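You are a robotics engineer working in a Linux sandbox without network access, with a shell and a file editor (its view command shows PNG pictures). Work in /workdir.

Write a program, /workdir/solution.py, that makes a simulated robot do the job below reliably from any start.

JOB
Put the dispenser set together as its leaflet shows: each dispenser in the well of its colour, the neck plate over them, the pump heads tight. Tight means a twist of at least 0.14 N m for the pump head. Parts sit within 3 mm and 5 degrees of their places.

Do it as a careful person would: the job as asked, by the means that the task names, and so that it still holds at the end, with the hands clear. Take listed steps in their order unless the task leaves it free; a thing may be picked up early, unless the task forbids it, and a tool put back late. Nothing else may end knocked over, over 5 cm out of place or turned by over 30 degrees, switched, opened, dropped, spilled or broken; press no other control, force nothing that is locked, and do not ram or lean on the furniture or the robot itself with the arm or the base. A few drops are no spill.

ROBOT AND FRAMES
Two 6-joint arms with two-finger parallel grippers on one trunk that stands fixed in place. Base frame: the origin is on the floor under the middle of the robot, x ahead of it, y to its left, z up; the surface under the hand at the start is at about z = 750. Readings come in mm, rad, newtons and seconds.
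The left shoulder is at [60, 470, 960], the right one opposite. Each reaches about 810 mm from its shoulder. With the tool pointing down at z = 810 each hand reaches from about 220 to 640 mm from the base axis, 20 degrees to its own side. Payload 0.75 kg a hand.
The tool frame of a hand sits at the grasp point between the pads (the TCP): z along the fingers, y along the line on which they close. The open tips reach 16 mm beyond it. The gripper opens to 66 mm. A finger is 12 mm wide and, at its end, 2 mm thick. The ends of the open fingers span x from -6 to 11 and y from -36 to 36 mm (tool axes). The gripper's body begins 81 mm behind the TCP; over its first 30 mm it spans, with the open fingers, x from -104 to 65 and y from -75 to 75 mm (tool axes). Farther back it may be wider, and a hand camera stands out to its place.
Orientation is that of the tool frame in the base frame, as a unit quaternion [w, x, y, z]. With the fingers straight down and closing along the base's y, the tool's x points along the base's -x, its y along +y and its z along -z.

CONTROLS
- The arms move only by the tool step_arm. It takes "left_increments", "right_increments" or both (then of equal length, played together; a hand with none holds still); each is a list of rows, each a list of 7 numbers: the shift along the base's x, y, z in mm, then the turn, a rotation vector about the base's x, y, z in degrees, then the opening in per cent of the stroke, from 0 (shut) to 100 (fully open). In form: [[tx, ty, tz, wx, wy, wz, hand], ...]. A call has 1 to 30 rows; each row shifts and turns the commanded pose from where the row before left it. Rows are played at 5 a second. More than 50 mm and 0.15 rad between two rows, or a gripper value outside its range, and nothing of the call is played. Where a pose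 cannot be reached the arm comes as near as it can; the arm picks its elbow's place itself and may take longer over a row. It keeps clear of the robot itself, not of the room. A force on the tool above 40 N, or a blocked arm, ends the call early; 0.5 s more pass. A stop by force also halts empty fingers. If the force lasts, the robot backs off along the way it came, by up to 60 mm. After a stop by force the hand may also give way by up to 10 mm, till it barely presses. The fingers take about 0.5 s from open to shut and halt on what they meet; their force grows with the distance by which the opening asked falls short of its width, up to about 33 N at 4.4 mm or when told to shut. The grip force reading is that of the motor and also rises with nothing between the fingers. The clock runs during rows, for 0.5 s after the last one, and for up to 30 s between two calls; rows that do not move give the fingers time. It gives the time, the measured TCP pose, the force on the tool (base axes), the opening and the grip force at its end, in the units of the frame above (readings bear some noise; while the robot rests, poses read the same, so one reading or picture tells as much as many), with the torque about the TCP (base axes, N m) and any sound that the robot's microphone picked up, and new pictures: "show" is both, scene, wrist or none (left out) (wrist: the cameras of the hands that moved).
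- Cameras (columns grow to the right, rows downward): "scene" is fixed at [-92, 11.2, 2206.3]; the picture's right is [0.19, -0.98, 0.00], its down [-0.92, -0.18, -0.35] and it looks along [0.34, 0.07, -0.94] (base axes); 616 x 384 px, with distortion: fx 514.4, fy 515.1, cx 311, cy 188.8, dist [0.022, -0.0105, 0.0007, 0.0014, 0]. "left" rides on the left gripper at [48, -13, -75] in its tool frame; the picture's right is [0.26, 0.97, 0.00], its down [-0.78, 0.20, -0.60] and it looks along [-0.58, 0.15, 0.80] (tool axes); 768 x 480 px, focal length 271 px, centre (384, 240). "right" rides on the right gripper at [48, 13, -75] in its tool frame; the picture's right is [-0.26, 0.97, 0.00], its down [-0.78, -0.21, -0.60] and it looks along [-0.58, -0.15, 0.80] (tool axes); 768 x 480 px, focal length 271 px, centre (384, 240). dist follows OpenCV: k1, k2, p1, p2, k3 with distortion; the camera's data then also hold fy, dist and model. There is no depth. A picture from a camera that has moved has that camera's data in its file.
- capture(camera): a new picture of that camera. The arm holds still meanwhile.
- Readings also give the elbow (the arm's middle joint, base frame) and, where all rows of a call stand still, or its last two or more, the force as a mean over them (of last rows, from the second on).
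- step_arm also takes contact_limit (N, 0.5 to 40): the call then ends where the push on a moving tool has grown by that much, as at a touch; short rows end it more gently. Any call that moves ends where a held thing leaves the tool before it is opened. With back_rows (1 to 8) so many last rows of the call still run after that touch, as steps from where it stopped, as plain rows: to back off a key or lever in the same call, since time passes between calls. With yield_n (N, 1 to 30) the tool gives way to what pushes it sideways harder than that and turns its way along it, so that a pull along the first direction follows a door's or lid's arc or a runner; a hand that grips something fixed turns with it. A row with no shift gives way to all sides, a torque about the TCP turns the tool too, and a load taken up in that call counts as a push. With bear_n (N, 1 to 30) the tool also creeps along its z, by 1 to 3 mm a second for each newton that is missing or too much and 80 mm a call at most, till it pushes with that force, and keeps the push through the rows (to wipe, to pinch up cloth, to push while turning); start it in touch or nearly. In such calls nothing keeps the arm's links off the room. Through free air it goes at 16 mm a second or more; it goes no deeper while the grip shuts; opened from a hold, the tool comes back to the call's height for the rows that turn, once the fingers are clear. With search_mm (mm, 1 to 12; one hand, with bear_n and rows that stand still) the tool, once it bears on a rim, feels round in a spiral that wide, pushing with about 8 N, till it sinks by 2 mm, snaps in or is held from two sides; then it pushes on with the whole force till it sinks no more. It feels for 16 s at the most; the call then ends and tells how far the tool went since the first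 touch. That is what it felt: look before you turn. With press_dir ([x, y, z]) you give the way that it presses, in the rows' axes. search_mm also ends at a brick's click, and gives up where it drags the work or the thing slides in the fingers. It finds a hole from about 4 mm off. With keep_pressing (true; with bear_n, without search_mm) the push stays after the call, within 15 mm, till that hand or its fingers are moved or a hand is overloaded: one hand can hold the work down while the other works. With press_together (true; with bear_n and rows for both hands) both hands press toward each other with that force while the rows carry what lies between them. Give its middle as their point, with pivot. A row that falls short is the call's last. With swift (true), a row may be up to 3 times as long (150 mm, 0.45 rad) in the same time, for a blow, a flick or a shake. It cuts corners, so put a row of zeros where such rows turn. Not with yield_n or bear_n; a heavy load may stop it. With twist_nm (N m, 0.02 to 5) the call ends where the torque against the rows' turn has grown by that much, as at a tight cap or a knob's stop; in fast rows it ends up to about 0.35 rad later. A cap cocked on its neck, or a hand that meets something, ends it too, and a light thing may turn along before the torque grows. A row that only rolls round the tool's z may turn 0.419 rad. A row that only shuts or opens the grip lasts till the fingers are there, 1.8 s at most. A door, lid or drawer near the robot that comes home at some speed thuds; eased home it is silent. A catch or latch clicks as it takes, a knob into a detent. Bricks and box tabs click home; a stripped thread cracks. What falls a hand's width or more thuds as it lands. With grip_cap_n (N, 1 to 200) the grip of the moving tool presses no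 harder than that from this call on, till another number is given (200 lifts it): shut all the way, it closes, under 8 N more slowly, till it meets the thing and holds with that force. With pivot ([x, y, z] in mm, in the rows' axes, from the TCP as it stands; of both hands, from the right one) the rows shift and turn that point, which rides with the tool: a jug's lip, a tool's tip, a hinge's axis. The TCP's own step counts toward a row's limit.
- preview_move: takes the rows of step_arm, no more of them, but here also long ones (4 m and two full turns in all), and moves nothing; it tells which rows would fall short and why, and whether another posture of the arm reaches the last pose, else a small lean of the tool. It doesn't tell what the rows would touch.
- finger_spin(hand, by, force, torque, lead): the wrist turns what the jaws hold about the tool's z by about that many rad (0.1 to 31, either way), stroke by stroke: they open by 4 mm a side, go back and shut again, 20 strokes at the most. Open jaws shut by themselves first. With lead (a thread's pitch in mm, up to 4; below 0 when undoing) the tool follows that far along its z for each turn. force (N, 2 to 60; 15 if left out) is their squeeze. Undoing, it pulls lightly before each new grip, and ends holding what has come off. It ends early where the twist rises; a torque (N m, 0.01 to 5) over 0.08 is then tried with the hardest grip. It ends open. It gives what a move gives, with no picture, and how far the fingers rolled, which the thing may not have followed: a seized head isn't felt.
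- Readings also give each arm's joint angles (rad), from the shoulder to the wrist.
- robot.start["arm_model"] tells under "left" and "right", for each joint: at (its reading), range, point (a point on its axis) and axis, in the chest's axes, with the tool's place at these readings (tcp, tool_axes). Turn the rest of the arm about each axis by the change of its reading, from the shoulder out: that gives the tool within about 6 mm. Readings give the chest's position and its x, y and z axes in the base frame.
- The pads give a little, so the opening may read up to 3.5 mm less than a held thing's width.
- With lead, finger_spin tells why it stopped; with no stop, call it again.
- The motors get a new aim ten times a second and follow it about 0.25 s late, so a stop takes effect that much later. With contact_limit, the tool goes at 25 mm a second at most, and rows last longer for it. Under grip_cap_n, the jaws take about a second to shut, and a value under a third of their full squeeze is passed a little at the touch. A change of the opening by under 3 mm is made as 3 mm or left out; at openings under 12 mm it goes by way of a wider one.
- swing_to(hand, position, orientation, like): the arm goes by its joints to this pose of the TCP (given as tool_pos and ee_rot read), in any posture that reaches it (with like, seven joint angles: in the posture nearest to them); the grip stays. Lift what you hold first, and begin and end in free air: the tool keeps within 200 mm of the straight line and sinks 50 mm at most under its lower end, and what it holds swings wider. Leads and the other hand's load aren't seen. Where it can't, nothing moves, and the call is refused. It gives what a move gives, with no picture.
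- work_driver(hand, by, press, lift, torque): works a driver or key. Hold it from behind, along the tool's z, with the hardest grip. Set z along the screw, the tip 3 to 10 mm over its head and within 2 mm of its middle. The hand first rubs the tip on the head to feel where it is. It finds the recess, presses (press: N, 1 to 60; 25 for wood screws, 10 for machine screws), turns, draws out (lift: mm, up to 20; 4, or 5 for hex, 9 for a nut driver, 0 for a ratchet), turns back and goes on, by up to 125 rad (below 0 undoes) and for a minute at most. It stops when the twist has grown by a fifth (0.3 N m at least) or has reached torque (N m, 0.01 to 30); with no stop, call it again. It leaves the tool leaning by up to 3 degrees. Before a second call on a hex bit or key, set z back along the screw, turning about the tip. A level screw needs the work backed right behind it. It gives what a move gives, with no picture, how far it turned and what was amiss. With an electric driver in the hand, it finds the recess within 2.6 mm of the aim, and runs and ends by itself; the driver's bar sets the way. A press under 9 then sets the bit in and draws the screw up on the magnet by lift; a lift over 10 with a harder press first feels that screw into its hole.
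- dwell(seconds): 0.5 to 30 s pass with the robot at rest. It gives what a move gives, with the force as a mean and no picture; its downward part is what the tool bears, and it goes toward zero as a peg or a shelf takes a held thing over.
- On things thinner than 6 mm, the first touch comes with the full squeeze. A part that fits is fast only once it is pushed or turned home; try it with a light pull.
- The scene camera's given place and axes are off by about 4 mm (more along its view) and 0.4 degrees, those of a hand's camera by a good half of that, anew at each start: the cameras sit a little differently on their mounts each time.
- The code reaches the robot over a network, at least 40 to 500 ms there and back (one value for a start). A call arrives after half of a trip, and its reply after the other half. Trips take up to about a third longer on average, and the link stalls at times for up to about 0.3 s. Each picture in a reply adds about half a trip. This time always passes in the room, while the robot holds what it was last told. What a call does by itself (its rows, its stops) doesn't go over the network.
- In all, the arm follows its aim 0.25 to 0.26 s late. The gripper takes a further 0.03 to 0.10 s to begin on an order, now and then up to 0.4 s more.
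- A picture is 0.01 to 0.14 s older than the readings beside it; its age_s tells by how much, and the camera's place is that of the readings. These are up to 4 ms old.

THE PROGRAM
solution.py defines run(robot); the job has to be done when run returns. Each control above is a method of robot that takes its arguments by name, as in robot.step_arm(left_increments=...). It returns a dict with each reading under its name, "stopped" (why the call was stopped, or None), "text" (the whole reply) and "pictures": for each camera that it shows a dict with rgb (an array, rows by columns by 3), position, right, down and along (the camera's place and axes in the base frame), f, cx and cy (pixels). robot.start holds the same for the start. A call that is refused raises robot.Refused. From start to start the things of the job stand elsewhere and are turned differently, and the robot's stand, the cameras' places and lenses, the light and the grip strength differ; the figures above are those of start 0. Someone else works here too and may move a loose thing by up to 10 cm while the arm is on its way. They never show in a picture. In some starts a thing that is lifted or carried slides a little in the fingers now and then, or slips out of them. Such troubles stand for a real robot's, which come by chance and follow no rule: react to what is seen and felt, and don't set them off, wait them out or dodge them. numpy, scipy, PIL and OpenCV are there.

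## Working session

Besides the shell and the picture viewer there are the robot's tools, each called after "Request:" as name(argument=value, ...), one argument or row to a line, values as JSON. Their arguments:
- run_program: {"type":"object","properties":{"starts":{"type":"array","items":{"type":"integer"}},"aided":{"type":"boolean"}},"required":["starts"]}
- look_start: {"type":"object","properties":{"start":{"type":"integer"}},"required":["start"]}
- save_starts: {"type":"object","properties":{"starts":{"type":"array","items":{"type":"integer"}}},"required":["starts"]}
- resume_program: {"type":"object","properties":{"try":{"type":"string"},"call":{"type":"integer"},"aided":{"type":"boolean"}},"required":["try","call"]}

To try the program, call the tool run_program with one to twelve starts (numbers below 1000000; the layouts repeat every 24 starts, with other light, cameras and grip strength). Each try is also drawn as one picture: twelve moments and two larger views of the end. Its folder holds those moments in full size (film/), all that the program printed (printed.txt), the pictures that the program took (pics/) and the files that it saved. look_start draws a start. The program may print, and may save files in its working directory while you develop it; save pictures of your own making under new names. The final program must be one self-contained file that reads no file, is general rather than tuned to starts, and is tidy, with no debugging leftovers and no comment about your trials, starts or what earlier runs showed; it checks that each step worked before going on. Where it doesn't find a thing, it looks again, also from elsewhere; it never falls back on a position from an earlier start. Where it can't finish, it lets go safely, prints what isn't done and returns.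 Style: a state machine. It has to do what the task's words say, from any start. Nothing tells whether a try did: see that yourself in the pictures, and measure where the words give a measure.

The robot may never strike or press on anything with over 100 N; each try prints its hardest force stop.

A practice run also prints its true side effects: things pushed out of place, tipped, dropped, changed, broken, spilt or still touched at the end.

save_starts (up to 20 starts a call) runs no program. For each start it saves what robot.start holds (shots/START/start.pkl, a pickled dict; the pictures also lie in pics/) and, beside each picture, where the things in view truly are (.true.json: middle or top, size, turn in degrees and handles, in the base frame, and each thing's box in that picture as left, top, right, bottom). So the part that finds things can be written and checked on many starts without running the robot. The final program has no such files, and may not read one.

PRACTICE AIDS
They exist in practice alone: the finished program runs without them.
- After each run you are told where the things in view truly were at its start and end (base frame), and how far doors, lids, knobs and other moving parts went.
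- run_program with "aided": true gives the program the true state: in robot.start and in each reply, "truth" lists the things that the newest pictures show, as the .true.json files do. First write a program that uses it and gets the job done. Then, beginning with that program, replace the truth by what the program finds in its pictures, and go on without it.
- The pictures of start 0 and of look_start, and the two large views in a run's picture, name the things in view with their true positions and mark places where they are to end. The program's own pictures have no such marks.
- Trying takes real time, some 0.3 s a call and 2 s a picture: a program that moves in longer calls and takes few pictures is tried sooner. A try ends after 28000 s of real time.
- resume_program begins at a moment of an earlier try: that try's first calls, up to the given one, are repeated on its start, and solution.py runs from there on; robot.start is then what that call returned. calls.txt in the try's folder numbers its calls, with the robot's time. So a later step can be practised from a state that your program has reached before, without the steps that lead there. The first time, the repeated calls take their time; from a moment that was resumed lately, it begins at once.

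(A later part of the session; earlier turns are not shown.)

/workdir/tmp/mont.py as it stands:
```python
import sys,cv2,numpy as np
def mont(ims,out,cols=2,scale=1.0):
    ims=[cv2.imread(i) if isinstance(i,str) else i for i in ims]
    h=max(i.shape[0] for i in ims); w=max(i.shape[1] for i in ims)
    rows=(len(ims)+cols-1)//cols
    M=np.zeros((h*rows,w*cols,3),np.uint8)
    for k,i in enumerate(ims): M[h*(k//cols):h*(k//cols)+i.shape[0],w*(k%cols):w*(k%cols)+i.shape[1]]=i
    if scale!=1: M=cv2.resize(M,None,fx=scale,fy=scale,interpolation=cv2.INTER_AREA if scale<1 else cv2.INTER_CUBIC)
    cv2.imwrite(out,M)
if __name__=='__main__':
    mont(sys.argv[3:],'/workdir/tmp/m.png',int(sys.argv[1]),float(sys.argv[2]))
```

```bash
cd /workdir; ls; wc -l src/*.py dev/*.py tmp/lib.py; cat src/a_geom.py src/b_kin.py src/c_shapes.py
```

```text
dev
mkx.sh
pics
runs
shots
solution.py
src
start0
tmp
   94 src/a_geom.py
   62 src/b_kin.py
  241 src/c_shapes.py
   78 src/d_view.py
  134 src/e_cal.py
   65 src/f_terrain.py
   79 src/g_find.py
  121 src/g_fit.py
   32 src/h_room.py
  133 src/i_arm.py
   31 dev/base.py
   46 dev/collect.py
   37 dev/kin0.py
   77 dev/rig0.py
   40 tmp/lib.py
 1270 total
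import copy
import itertools

import cv2
import numpy as np
from scipy import ndimage, sparse
from scipy.sparse.csgraph import connected_components
from scipy.spatial.distance import cdist
from scipy.spatial.transform import Rotation

# ---------------------------------------------------------------- geometry
# Lengths are in mm, angles in rad, and a pose is a 4 x 4 matrix.

X, Y, Z = np.eye(3)
DEG = np.pi / 180
norm = np.linalg.norm


def unit(v):
    return v / np.maximum(norm(v, axis=-1, keepdims=True), 1e-9)


def rot(vector):
    return Rotation.from_rotvec(vector).as_matrix()


def rotvec(matrix):
    return Rotation.from_matrix(matrix).as_rotvec()


def spin(axis, angle):
    """Rotation matrices about coordinate axis 0, 1 or 2."""
    angle = np.asarray(angle, float)
    i, j = (axis + 1) % 3, (axis + 2) % 3
    m = np.zeros(angle.shape + (3, 3))
    m[..., axis, axis] = 1
    m[..., i, i] = m[..., j, j] = np.cos(angle)
    m[..., j, i] = np.sin(angle)
    m[..., i, j] = -m[..., j, i]
    return m


def pose(place=(0, 0, 0), axes=np.eye(3)):
    place = np.asarray(place, float)
    t = np.zeros(np.broadcast_shapes(place.shape[:-1], axes.shape[:-2]) + (4, 4))
    t[..., :3, :3], t[..., :3, 3], t[..., 3, 3] = axes, place, 1
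    return t


def inv(t):
    axes = np.swapaxes(t[..., :3, :3], -1, -2)
    return pose(-(axes @ t[..., :3, 3:])[..., 0], axes)


def apply(t, points):
    points = np.asarray(points, float)
    if points.ndim == 1:
        return t[..., :3, :3] @ points + t[..., :3, 3]
    return points @ np.swapaxes(t[..., :3, :3], -1, -2) + t[..., None, :3, 3]


def shifted(t, shift):
    return pose(t[..., :3, 3] + shift, t[..., :3, :3])


def nudged(t, step):
    """The pose after a shift and a turn about its own origin, in base axes."""
    return pose(t[:3, 3] + step[:3], rot(step[3:]) @ t[:3, :3])


def gap(a, b):
    """The step that nudges pose a to pose b."""
    return np.r_[b[:3, 3] - a[:3, 3], rotvec(b[:3, :3] @ a[:3, :3].T)]


def frame(z, y):
    """Axes with the given z, and y as near to the given one as can be."""
    z = unit(np.asarray(z, float))
    x = unit(np.cross(y, z))
    return np.stack(np.broadcast_arrays(x, np.cross(z, x), z), -1)


def angle(a, b):
    return np.arccos(np.clip(np.sum(unit(a) * unit(b), -1), -1, 1))


def wrap(a, period=2 * np.pi):
    return (a + period / 2) % period - period / 2


def heading(v):
    return np.arctan2(v[..., 1], v[..., 0])


# -------------------------------------------------------------- kinematics
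# Joints: base turn, shoulder, elbow, forearm roll, wrist bend, tool roll.

SIDES = ("left", "right")
SIGN = {"left": 1, "right": -1}
SHOULDER = {side: np.array([60.0, 470.0 * SIGN[side], 960.0]) for side in SIDES}
UPPER_ARM, FOREARM, HAND = np.array([59.55, 0.0, 300.0]), 300.0, 199.7
LOWEST = np.array([-3.05, -1.81, 0.42, -3.05, 0.25, -3.05])
HIGHEST = np.array([3.05, 1.22, 3.10, 3.05, 2.19, 3.05])
FULL_OPENING = 66.0
DOWN = np.diag([-1.0, 1.0, -1.0])


def chain(side, q):
    """The tool's pose, and a point on each joint's axis and its direction."""
    q = np.moveaxis(np.asarray(q, float), -1, 0)
    base = spin(2, q[0])
    upper = base @ spin(1, q[1])
    fore = upper @ spin(1, q[2])
    rolled = fore @ spin(2, q[3])
    tool = rolled @ spin(1, q[4]) @ spin(2, q[5])
    elbow = SHOULDER[side] + upper @ UPPER_ARM
    wrist = elbow + FOREARM * fore[..., 2]
    shoulder = np.broadcast_to(SHOULDER[side], elbow.shape)
    points = np.stack([shoulder, shoulder, elbow, wrist, wrist, wrist], -2)
    axes = np.stack([base[..., 2], base[..., 1], base[..., 1],
                     fore[..., 2], rolled[..., 1], tool[..., 2]], -2)
    return pose(wrist + HAND * tool[..., 2], tool), points, axes


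def forward(side, q):
    return chain(side, q)[0]


def inverse(side, t):
    """Joint angles for tool poses, with the elbow up and the wrist bent down."""
    wrist = t[..., :3, 3] - HAND * t[..., :3, 2] - SHOULDER[side]
    upper, offset = norm(UPPER_ARM), np.arctan2(UPPER_ARM[0], UPPER_ARM[2])
    cosine = (np.sum(wrist ** 2, -1) - upper ** 2 - FOREARM ** 2) / (2 * upper * FOREARM)
    bend = np.arccos(np.clip(cosine, -1, 1))
    q1 = heading(wrist)
    q2 = (np.arctan2(norm(wrist[..., :2], axis=-1), wrist[..., 2]) - offset
          - np.arctan2(FOREARM * np.sin(bend), upper + FOREARM * np.cos(bend)))
    q3 = bend + offset
    m = np.swapaxes(spin(2, q1) @ spin(1, q2 + q3), -1, -2) @ t[..., :3, :3]
    return np.stack([q1, q2, q3, np.arctan2(m[..., 1, 2], m[..., 0, 2]),
                     np.arccos(np.clip(m[..., 2, 2], -1, 1)),
                     np.arctan2(m[..., 2, 1], -m[..., 2, 0])], -1)


def leeway(q):
    """How far joints stay from their limits, and the wrist from the base turn's axis."""
    lean = q[..., 1]
    radius = UPPER_ARM[0] * np.cos(lean) + UPPER_ARM[2] * np.sin(lean) + FOREARM * np.sin(lean + q[..., 2])
    return np.minimum(np.minimum(q - LOWEST, HIGHEST - q).min(-1), (radius - 70) / FOREARM)


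def slack(side, t):
    """The leeway of tool poses; it is negative out of reach."""
    return leeway(inverse(side, t))


# ------------------------------------------------------------------ shapes
# A solid is a row: centre, half sizes, and 1 if it is a rod along z, 0 if a box.
# An edge sample is a row: point and direction. A ball is a row: centre and radius.

TABLE_Z = 750.0


def box(x0, x1, y0, y1, z0, z1):
    return [(x0 + x1) / 2, (y0 + y1) / 2, (z0 + z1) / 2,
            abs(x1 - x0) / 2, abs(y1 - y0) / 2, abs(z1 - z0) / 2, 0]


def rod(radius, z0, z1):
    return [0, 0, (z0 + z1) / 2, radius, radius, (z1 - z0) / 2, 1]


def line(a, b, step=4.0):
    a, b = np.array(a, float), np.array(b, float)
    count = max(int(norm(b - a) / step), 1)
    return np.c_[a + np.outer((np.arange(count) + 0.5) / count, b - a), [unit(b - a)] * count]


def loop(corners, step=4.0):
    return np.vstack([line(a, b, step) for a, b in zip(corners, [*corners[1:], corners[0]])])


def ring(radius, z, x=0.0, y=0.0, count=16):
    turn = spin(2, np.linspace(0, 2 * np.pi, count, endpoint=False))
    return np.c_[radius * turn[:, :, 0] + [x, y, z], turn[:, :, 1]]


def level_frame(x0, x1, y0, y1, z, step=4.0):
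    return loop([(x0, y0, z), (x1, y0, z), (x1, y1, z), (x0, y1, z)], step)


def box_edges(x0, x1, y0, y1, z0, z1, step=4.0):
    return np.vstack([level_frame(x0, x1, y0, y1, z, step) for z in (z0, z1)]
                     + [line((x, y, z0), (x, y, z1), step) for x in (x0, x1) for y in (y0, y1)])


def skin(solid, step, radius=0.0):
    """Balls spread over a solid's surface."""
    centre, half = np.array(solid[:3]), np.array(solid[3:6])
    ticks = [np.linspace(-1, 1, int(np.ceil(2 * h / step)) + 1) for h in half]
    grid = np.array(list(itertools.product(*ticks)))
    grid = grid[abs(grid).max(1) == 1]
    if solid[6]:
        grid[:, :2] = unit(grid[:, :2]) * abs(grid[:, :2]).max(1, keepdims=True)
    return np.c_[centre + grid * half, np.full(len(grid), radius)]


def carried(t, balls):
    return np.c_[apply(t, balls[:, :3]), balls[:, 3]]


class Body:
    """Solids at a pose, which block both motion and sight."""

    def __init__(self, solids, at):
        self.solids, self.pose = np.array(solids, float), at
        self.extent = (abs(self.solids[:, :3]) + self.solids[:, 3:6]).max(0)

    @property
    def place(self):
        return self.pose[:3, 3]

    def at(self, where):
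        twin = copy.copy(self)
        twin.pose = where
        return twin

    def distance(self, points, far=110.0):
        """Signed distances of points from the body, up to far."""
        local = apply(inv(self.pose), points.reshape(-1, 3))
        result = np.full(len(local), far)
        near = np.flatnonzero((abs(local) < self.extent + far).all(1))
        local = local[near]
        for solid in self.solids:
            out = abs(local - solid[:3]) - solid[3:6]
            if solid[6]:
                out = np.c_[np.hypot(local[:, 0], local[:, 1]) - solid[3], out[:, 2]]
            length = norm(np.maximum(out, 0), axis=1) + np.minimum(out.max(1), 0)
            result[near] = np.minimum(result[near], length)
        return result.reshape(points.shape[:-1])

    def hides(self, points, eye, grow=0.0):
        """Which points the body hides from the eye."""
        back = inv(self.pose)
        start = apply(back, points)
        way = apply(back, eye) - start + 1e-7
        hidden = np.zeros(way.shape[:-1], bool)
        for solid in self.solids:
            p, half = start - solid[:3], solid[3:6] + grow
            a, b = (-half - p) / way, (half - p) / way
            enter, leave = np.minimum(a, b).max(-1), np.maximum(a, b).min(-1)
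            if solid[6]:
                speed = np.sum(way[..., :2] ** 2, -1)
                middle = -np.sum(p[..., :2] * way[..., :2], -1) / speed
                chord = middle ** 2 - (np.sum(p[..., :2] ** 2, -1) - half[0] ** 2) / speed
                chord = np.sqrt(np.maximum(chord, 0))
                enter, leave = np.maximum(enter, middle - chord), np.minimum(leave, middle + chord)
            hidden |= np.maximum(enter, 0) < np.minimum(leave, 1)
        return hidden


# Slices through a finger, in tool axes: z, least x, greatest x, thickness.
FINGER = np.array([(-75, -33, 30, 28), (-42, -26, 25, 26), (-30, -21, 21, 23),
                   (-22, -17, 18, 18), (0, -7, 12, 10), (16, -1, 9, 2)], float)
PALM = [box(-35, 25, -75, 75, -100, -76), box(-104, -35, -28, 30, -135, -90),
        box(25, 66, -26, 26, -105, -70)]
WRIST = rod(45, -HAND - 30, -100)
PALM_BALLS = np.vstack([skin(solid, 16, 3) for solid in PALM]
                       + [[(0, 0, z, 50) for z in (-130, -165, -200)]])
PLATFORM = Body([box(-400, 180, -800, 800, 780, 835), box(-70, 165, 360, 580, 835, 1010),
                 box(-70, 165, -580, -360, 835, 1010)], pose())


def finger_slice(z):
    return [np.interp(z, FINGER[:, 0], column) for column in FINGER.T[1:]]


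def finger_points(sign, opening, levels, shares=(0, 1)):
    points = []
    for z in levels:
        x0, x1, thickness = finger_slice(z)
        points += [(x0 + share * (x1 - x0), sign * (opening / 2 + y), z)
                   for share in shares for y in (0, thickness)]
    return np.array(points)


def hand_balls(opening):
    levels = [16, 12, 8, 4, 0, -5, -10, -16, -22, -30, -38, -48, -60]
    fingers = np.vstack([finger_points(s, opening, levels, (0, 0.33, 0.67, 1)) for s in (1, -1)])
    return np.vstack([np.c_[fingers, np.zeros(len(fingers))], PALM_BALLS])


def arm_bodies(side, tool, opening):
    """The hand, forearm and upper arm as bodies."""
    solids = PALM + [WRIST]
    for sign, (z0, z1) in itertools.product((1, -1), itertools.pairwise([-76, -35, -18, -6, 6, 16])):
        x0, x1, thickness = finger_slice(z0)
        solids.append(box(x0, x1, sign * opening / 2, sign * (opening / 2 + thickness), z0, z1))
    joints = chain(side, inverse(side, tool))[1][1:4]
    return [Body(solids, tool)] + [Body([rod(45, -40, norm(b - a) + 40)], pose(a, frame(b - a, Z + 0.01)))
                                   for a, b in itertools.pairwise(joints)]


# ------------------------------------------------------------------- parts

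WELLS = (-58.0, 0.0, 58.0)
COLOURS = ("teal", "orange", "purple")


def lattice(xs, ys, zs):
    return np.array(list(itertools.product(xs, ys, zs)), float)


class Part(Body):
    """A thing of known shape; its pose is None while it has not been found.

    Its marks tell which tint to expect where: tint, weight, points. A weight
    below zero is for points that should not show the tint.
    """

    SOLIDS = EDGES = marks = None
    name = ""

    def __init__(self):
        super().__init__(self.SOLIDS, None)
        self.balls = np.vstack([skin(solid, max(self.extent) / 5) for solid in self.SOLIDS])

    def outline(self, eye):
        """Edge samples in the room, with the rods' flanks as seen from the eye."""
        edges, local = [self.EDGES], apply(inv(self.pose), eye)
        for _, _, z, radius, _, half, _ in self.solids[self.solids[:, 6] == 1]:
            spread = np.arccos(min(radius / max(norm(local[:2]), 1e-6), 1))
            for sign in (1, -1):
                flank = radius * spin(2, heading(local) + sign * spread)[:, 0]
                edges.append(line(flank + (z - half) * Z, flank + (z + half) * Z, 3.0))
        edges = np.vstack(edges)
        return apply(self.pose, edges[:, :3]), edges[:, 3:] @ self.pose[:3, :3].T


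class Board(Part):
    """The work board with its block; the origin lies on its top."""

    name = "work board"
    SOLIDS = [box(-250, 250, -120, 120, -8, 0), box(185, 225, -90, 90, 0, 62)]
    EDGES = np.vstack([box_edges(-250, 250, -120, 120, -8, 0, 12), box_edges(185, 225, -90, 90, 0, 62, 8),
                       *[ring(4, 62, 205, y, 8) for y in (-60, 0, 60)]])
    marks = [("brown", 1, level_frame(-240, 240, -110, 110, 0, 50)),
             ("brown", 0.5, lattice((-150, 0, 150), (-60, 60), [0])),
             ("brown", -1, level_frame(-260, 260, -130, 130, 0, 50))]


class Caddy(Part):
    """Its wells lie along x, and their coloured labels face -y."""

    name = "caddy"
    SOLIDS = [box(-87, 87, -29, 29, -21, 18.6), box(-87, 87, -29, -25, 18, 21), box(-87, 87, 25, 29, 18, 21)]
    EDGES = np.vstack([box_edges(-87, 87, -29, 29, -21, 21, 6),
                       *[level_frame(x - 22.5, x + 22.5, -22.5, 22.5, 18.6, 6) for x in WELLS]])
    marks = [("grey", 1, level_frame(-84, 84, -26, 26, 20, 20)),
             ("grey", -0.6, level_frame(-94, 94, -36, 36, 20, 24))]


class Bottle(Part):
    SOLIDS = [box(-21.4, 21.4, -21.4, 21.4, -55.5, 30.7), rod(10.5, 31, 56)]
    EDGES = np.vstack([box_edges(-21.4, 21.4, -21.4, 21.4, -55.5, 30.7), ring(10.5, 56), ring(7.8, 56)])

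    def __init__(self, colour):
        super().__init__()
        self.colour, self.name, self.well = colour, colour + " dispenser", None
        self.marks = [(colour, 0.8, lattice((-18, 18), (-18, 18), (-50, -25, 0, 27))),
                      (colour, 0.2, lattice([0], [0], (42, 52))),
                      (colour, -0.3, np.vstack([ring(29, z, count=4) for z in (-40, 20)])),
                      (colour, -0.3, lattice((-17, 17), (-17, 17), (-65, 44)))]


class Plate(Part):
    name = "neck plate"
    SOLIDS = [box(-87, 87, -21, 21, -4, 4)]
    EDGES = np.vstack([box_edges(-87, 87, -21, 21, -4, 4, 5), *[ring(12.5, 4, x) for x in WELLS]])
    marks = [("grey", 1, lattice((-82, -38, -20, 20, 38, 82), (-16, 16), [3])),
             ("grey", -0.4, level_frame(-94, 94, -28, 28, 3, 28)),
             ("grey", -0.2, lattice(WELLS, [0], [3]))]


class Pump(Part):
    """Along its z: tube, collar, stem and head; the nozzle points along x."""

    name = "pump head"
    SOLIDS = [rod(3, -46, 4), rod(15, 4, 26), rod(4, 26, 36), rod(9, 36, 46), box(0, 24, -2.5, 2.5, 39, 44)]
    EDGES = np.vstack([ring(15, 4), ring(15, 26), ring(9, 36, count=10), ring(9, 46, count=10),
                       ring(3, -46, count=6), box_edges(9, 24, -2.5, 2.5, 39, 44, 5)])
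    marks = [("black", 0.35, lattice((-7, 7), (-7, 7), (8, 22))),
             ("black", 0.2, lattice((0, 12, 20), [0], [41])),
             ("white", 0.45, lattice([0], [0], np.arange(-42, 0, 7))),
             ("black", -0.3, np.vstack([ring(22, 15, count=6), ring(12, -6, count=4)]))]
```

```bash
cd /workdir; cat src/d_view.py src/e_cal.py src/f_terrain.py
```

```text
# ---------------------------------------------------------------- pictures


class View:
    """A hand camera's picture, with where it was taken and what was in the way."""

    def __init__(self, side, picture, read, opening, screens, calibration):
        self.side, self.read, self.screens = side, read, screens
        self.rgb, self.f = picture["rgb"].astype(np.float32), picture["f"]
        self.centre = np.array([picture["cx"], picture["cy"]]) - 0.5
        axes = Rotation.from_matrix(np.c_[picture["right"], picture["down"], picture["along"]])
        self.mount = inv(read) @ pose(picture["position"], axes.as_matrix())
        self.locate(calibration)
        self.clear = np.ones(self.rgb.shape[:2], np.uint8)
        for sign in (1, -1):
            finger = self.project(apply(self.tool, finger_points(sign, opening, FINGER[:, 0])))
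            cv2.fillConvexPoly(self.clear, cv2.convexHull(finger.astype(np.int32)), 0)
        self.clear = cv2.erode(self.clear, np.ones((25, 25)))
        self.clear[:4] = self.clear[-4:] = self.clear[:, :4] = self.clear[:, -4:] = 0

    def locate(self, calibration):
        self.tool = calibration.true_tool(self.side, self.read)
        self.camera = self.tool @ calibration.true_mount(self.side, self.mount)
        self.eye = self.camera[:3, 3]

    def project(self, points):
        local = (points - self.eye) @ self.camera[:3, :3]
        return local[..., :2] / np.maximum(local[..., 2:], 3) * self.f + self.centre

    @staticmethod
    def pick(image, pixels, blend=cv2.INTER_LINEAR):
        """The image's values at an array of pixels; zero outside."""
        flat = pixels.reshape(-1, 2).astype(np.float32)
        sheet = np.pad(flat, ((0, 512 - len(flat) % 512), (0, 0))).reshape(-1, 512, 2)
        values = cv2.remap(image, sheet, None, blend).reshape(-1, *image.shape[2:])
        return values[:len(flat)].reshape(pixels.shape[:-1] + image.shape[2:])

    def shows(self, pixels):
        return self.pick(self.clear, pixels, cv2.INTER_NEAREST) > 0

    def sees(self, points, bodies):
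        """Which points lie in the picture, hidden neither by the bodies nor by the other arm."""
        seen = self.shows(self.project(points))
        if seen.any():
            middle = points.mean(0)
            way, size = unit(self.eye - middle), norm(points - middle, axis=1).max()
            for body in [*bodies, *self.screens]:
                if norm(np.cross(body.place - middle, way)) < size + norm(body.extent):
                    seen[seen] = ~body.hides(points[seen], self.eye, 1.0 if body in self.screens else -1.0)
        return seen

    def tint(self, name):
        """An image, from 0 to 1, of how well each pixel shows a tint; the fingers set the white balance."""
        fingers = np.median(self.rgb[::8, ::8][self.clear[::8, ::8] == 0], 0) + 8
        red, green, blue = cv2.split(np.log((cv2.blur(self.rgb, (3, 3)) + 8) / fingers))
        u, v = red - green, blue - green
        if name == "black":
            hollow = cv2.morphologyEx(red, cv2.MORPH_BLACKHAT, np.ones((61, 61)))
            return np.clip(np.minimum((hollow - 0.25) / 0.3, (0.26 - np.hypot(u, v)) / 0.1), 0, 1)
        if name == "white":
            ridge = cv2.morphologyEx(blue, cv2.MORPH_TOPHAT, np.ones((13, 13)))
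            return cv2.dilate(np.clip((ridge - 0.15) / 0.25, 0, 1), np.ones((3, 3)))
        image = np.clip({"teal": (-u - 0.12 - np.maximum(v, 0)) / 0.15,
                         "orange": np.minimum(-v - 0.5, 3 * (u - 0.28)) / 0.2,
                         "purple": (np.minimum(v, 2.5 * u) - 0.08) / 0.12,
                         "brown": np.minimum(u - 0.05, 1.9 * u + v) / 0.06,
                         "grey": (0.2 - np.hypot(u, 0.7 * v)) / 0.1}[name], 0, 1)
        if name in COLOURS:
            for outline in cv2.findContours(np.uint8(image > 0.5), cv2.RETR_EXTERNAL, cv2.CHAIN_APPROX_SIMPLE)[0]:
                if len(outline) > 20:
                    cv2.fillConvexPoly(image, cv2.convexHull(outline), 1)
        return image

    def sample(self, points):
        pixels = self.project(points)
        return self.pick(self.rgb, pixels), self.shows(pixels)


# ------------------------------------------------------------- calibration


class Calibration:
    """Finds each arm's joint zero errors and its camera's seat on the hand.

    Features that several hand pictures share are adjusted together with these
    twelve numbers per arm, so that all pictures agree on one room.
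    """

    PRIOR = np.tile(np.r_[[0.015] * 3, [0.05] * 3, 2.5, 2.5, 4.0, [0.004] * 3], 2)

    def __init__(self):
        self.errors = np.zeros(24)
        self.views, self.features, self.links = [], [], []
        self.doubt = np.inf

    def of(self, side):
        return self.errors.reshape(2, 12)[SIDES.index(side)]

    def true_tool(self, side, read):
        return forward(side, inverse(side, read) + self.of(side)[:6])

    def read_tool(self, side, true):
        return forward(side, inverse(side, true) - self.of(side)[:6])

    def true_mount(self, side, mount):
        return nudged(mount, self.of(side)[6:])

    def add(self, view, table_z):
        """Links the view's features, taken as seen from above, to the earlier views'."""
        corner, grain = np.array([60.0, -650.0]), 1.25
        ground = np.stack(np.meshgrid(corner[0] + grain * np.arange(720),
                                      corner[1] + grain * np.arange(1120), [table_z]), -1)[:, :, 0]
        colours, seen = view.sample(ground)
        if not seen.any():
            return
        grey = cv2.cvtColor(colours, cv2.COLOR_RGB2GRAY)
        grey = np.clip(110 * (grey / np.median(grey[seen])) ** 0.7, 0, 255).astype(np.uint8)
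        sift = cv2.SIFT_create(1500, contrastThreshold=0.008, edgeThreshold=12)
        keys = sift.detect(grey, cv2.erode(seen.astype(np.uint8), np.ones((13, 13))))
        keys = {k.pt: cv2.KeyPoint(*k.pt, k.size, 0, k.response, k.octave) for k in keys}
        if len(keys) < 30:
            return
        keys, codes = sift.compute(grey, list(keys.values()))
        places = corner + grain * (np.array([k.pt for k in keys]) - 0.25)
        spots = (view.project(np.c_[places, np.full(len(keys), table_z)]) - view.centre) / view.f
        codes = np.sqrt(codes / codes.sum(1, keepdims=True))
        start = sum(len(f[0]) for f in self.features)
        for old_spots, old_places, old_codes, old_start in self.features:
            mine, theirs = self.match(codes @ old_codes.T * (cdist(places, old_places) < 90))
            if len(mine) >= 12:
                _, agree = cv2.findEssentialMat(spots[mine], old_spots[theirs], np.eye(3),
                                                cv2.RANSAC, 0.999, 1 / view.f)
                if agree is not None and agree.sum() >= 10:
                    self.links.append(np.c_[start + mine, old_start + theirs][agree.ravel() > 0])
        self.views.append(view)
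        self.features.append((spots, places, codes, start))

    @staticmethod
    def match(likeness):
        rows, best = np.arange(len(likeness)), likeness.argmax(1)
        mutual = likeness.argmax(0)[best] == rows
        first = likeness[rows, best]
        likeness[rows, best] = 0
        rows = rows[mutual & (first > 0.9) & (1 - first < 0.55 * (1 - likeness.max(1)))]
        return rows, best[rows]

    def motion(self, view):
        """How the view's camera shifts and turns with each of the errors."""
        tool, points, axes = chain(view.side, inverse(view.side, view.tool))
        table = np.zeros((6, 2, 12))
        mine = table[:, SIDES.index(view.side)]
        mine[:3, :6], mine[3:, :6] = np.cross(axes, view.camera[:3, 3] - points).T, axes.T
        mine[:3, 6:9] = mine[3:, 9:] = tool[:3, :3]
        return table.reshape(6, 24)

    def solve(self, table_z):
        """Adjusts the errors; doubt then tells in mm how well the cameras are placed."""
        links = np.concatenate(self.links + [np.zeros((0, 2), int)])
        if len(links) < 100:
            return
        spots = np.concatenate([f[0] for f in self.features])
        seen_in = np.repeat(np.arange(len(self.views)), [len(f[0]) for f in self.features])
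        graph = sparse.coo_matrix((np.ones(len(links)), links.T), (len(spots),) * 2)
        track = connected_components(graph, directed=False)[1]
        shared = np.bincount(track)[track] >= 2
        spots, seen_in = spots[shared], seen_in[shared]
        track = np.unique(track[shared], return_inverse=True)[1]
        gather = sparse.csr_matrix((np.ones(len(track)), (track, np.arange(len(track)))))

        def per_track(values):
            return (gather @ values.reshape(len(track), -1)).reshape(-1, *values.shape[1:])

        cameras = np.array([v.camera for v in self.views])[seen_in]
        rays = unit((cameras[:, :3, :3] @ np.c_[spots, np.ones(len(spots))][..., None])[..., 0])
        depth = np.clip((table_z - cameras[:, 2, 3]) / np.minimum(rays[:, 2], -0.05), 100, 800)
        points = per_track(cameras[:, :3, 3] + rays * depth[:, None]) / np.bincount(track)[:, None]
        focal = self.views[0].f
        for count, scale in enumerate(np.repeat([30, 30, 10, 3, 1, 0.5], 4)):
            cameras = np.array([v.camera for v in self.views])[seen_in]
            arms = points[track] - cameras[:, :3, 3]
            local = (arms[:, None] @ cameras[:, :3, :3])[:, 0]
            depth = np.maximum(local[:, 2:], 20)
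            miss = (local[:, :2] / depth - spots) * focal
            weight = 1 / np.sqrt(1 + np.sum(miss ** 2, 1) / scale ** 2) / max(scale / 2, 0.4)
            if scale < 2:
                weight[norm(miss, axis=1) > 5 * scale] = 0
            lens = np.concatenate([np.tile(np.eye(2), (len(depth), 1, 1)),
                                   -(local[:, :2] / depth)[..., None]], 2)
            by_point = (lens @ cameras[:, :3, :3].transpose(0, 2, 1)
                        * (focal * weight[:, None] / depth)[..., None])
            by_error = (np.concatenate([-by_point, np.cross(by_point, arms[:, None])], 2)
                        @ np.array([self.motion(v) for v in self.views])[seen_in])
            miss = (miss * weight[:, None])[..., None]
            by_point_t = by_point.transpose(0, 2, 1)
            loose = np.linalg.inv(per_track(by_point_t @ by_point) + 1e-5 * np.eye(3))
            mixed, pull = per_track(by_point_t @ by_error), per_track(by_point_t @ miss)
            flat, reduced = by_error.reshape(-1, 24), (loose @ mixed).reshape(-1, 24)
            stiffness = (flat.T @ flat - reduced.T @ mixed.reshape(-1, 24)
                         + np.diag(self.PRIOR ** -2))
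            force = flat.T @ miss.ravel() - reduced.T @ pull.ravel() + self.errors / self.PRIOR ** 2
            step = -np.linalg.solve(stiffness, force) * (count >= 3)
            points -= (loose @ (pull + mixed @ step[:, None]))[..., 0]
            self.errors += step
            for view in self.views:
                view.locate(self)
        spread = np.linalg.inv(stiffness)
        self.doubt = max(np.sqrt(np.trace(m[:3] @ spread @ m[:3].T))
                         for m in map(self.motion, self.views))
        self.stiffness = stiffness / 4
        self.spread, self.points, self.ninl = spread, points, (weight > 1).sum()  # DEV


# ----------------------------------------------------------------- terrain


class Terrain:
    """The table with whatever else stands on it, as a height map measured by stereo."""

    CORNER, CELL, SHAPE = np.array([100.0, -717.0, TABLE_Z]), 6.0, (140, 240, 64)

    def __init__(self):
        self.floor, self.field = 1000.0, None

    def distance(self, points):
        above = points[..., 2] - self.floor
        if self.field is None:
            return above
        cells = np.clip(np.rint((points - self.CORNER) / self.CELL).astype(int), 0, np.array(self.SHAPE) - 1)
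        return np.minimum(above, self.field[cells[..., 0], cells[..., 1], cells[..., 2]])

    @staticmethod
    def stereo(view, neighbours):
        """Points of the room where the view's texture matches both neighbours'."""
        def texture(v):
            grey = np.log(v.rgb.mean(2) + 12)
            return cv2.GaussianBlur(grey, (0, 0), 1) - cv2.GaussianBlur(grey, (0, 0), 4)

        def window(image):
            return cv2.blur(image, (5, 5))

        pixels = np.indices(view.clear.shape, np.float32)[::-1, ::2, ::2].transpose(1, 2, 0)
        rays = np.dstack([(pixels - view.centre) / view.f, np.ones(pixels.shape[:2])]) @ view.camera[:3, :3].T
        rays /= np.maximum(-rays[..., 2:], 0.05)
        drops = 1 / np.linspace(1 / 1500, 1 / 110, 100)
        mine, matches = texture(view)[::2, ::2], np.ones((len(drops), *rays.shape[:2]), np.float32)
        energy = window(mine ** 2)
        for other in neighbours:
            whole = texture(other) * other.clear
            origin, ways = (np.float32(v @ other.camera[:3, :3]) for v in (view.eye - other.eye, rays))
            for drop, match in zip(drops.tolist(), matches):
                local = origin + drop * ways
                there = local[..., :2] * (other.f / np.maximum(local[..., 2:], 3)) + np.float32(other.centre)
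                theirs = cv2.remap(whole, there, None, cv2.INTER_LINEAR)
                likeness = window(mine * theirs) / np.sqrt((energy + 3e-5) * (window(theirs ** 2) + 3e-5))
                np.minimum(match, likeness, out=match)
        best = matches.argmax(0)
        rival = np.where(abs(np.arange(len(drops))[:, None, None] - best) > 5, matches, 0).max(0)
        sure = (matches.max(0) > np.maximum(0.75, rival + 0.05)) & (view.clear[::2, ::2] > 0)
        sure = cv2.filterSpeckles(np.where(sure, best, -9).astype(np.int16), -9, 30, 1)[0] >= 0
        return (view.eye + rays * drops[best][..., None])[sure]

    def build(self, points, board, parts):
        """Maps the measured points that belong neither to the known parts nor to the robot."""
        foreign = (abs(apply(inv(board.pose), points))[:, :2] > board.extent[:2] + 8).any(1)
        foreign &= points[:, 2] > TABLE_Z + 18
        for body in [PLATFORM, *parts]:
            foreign &= body.distance(points) > 22
        edges = [corner + self.CELL * (np.arange(count + 1) - 0.5)
                 for corner, count in zip(self.CORNER, self.SHAPE)]
        counts = np.histogramdd(points[foreign], edges)[0]
        overhead = np.cumsum(counts[..., ::-1], 2)[..., ::-1]
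        solid = (overhead >= 2) & (ndimage.uniform_filter(overhead, (3, 3, 1)) >= 1.5)
        solid[:, :10] = solid[:, -10:] = True
        self.field = self.CELL * ndimage.distance_transform_edt(~solid).astype(np.float32)
        self.floor = TABLE_Z
```

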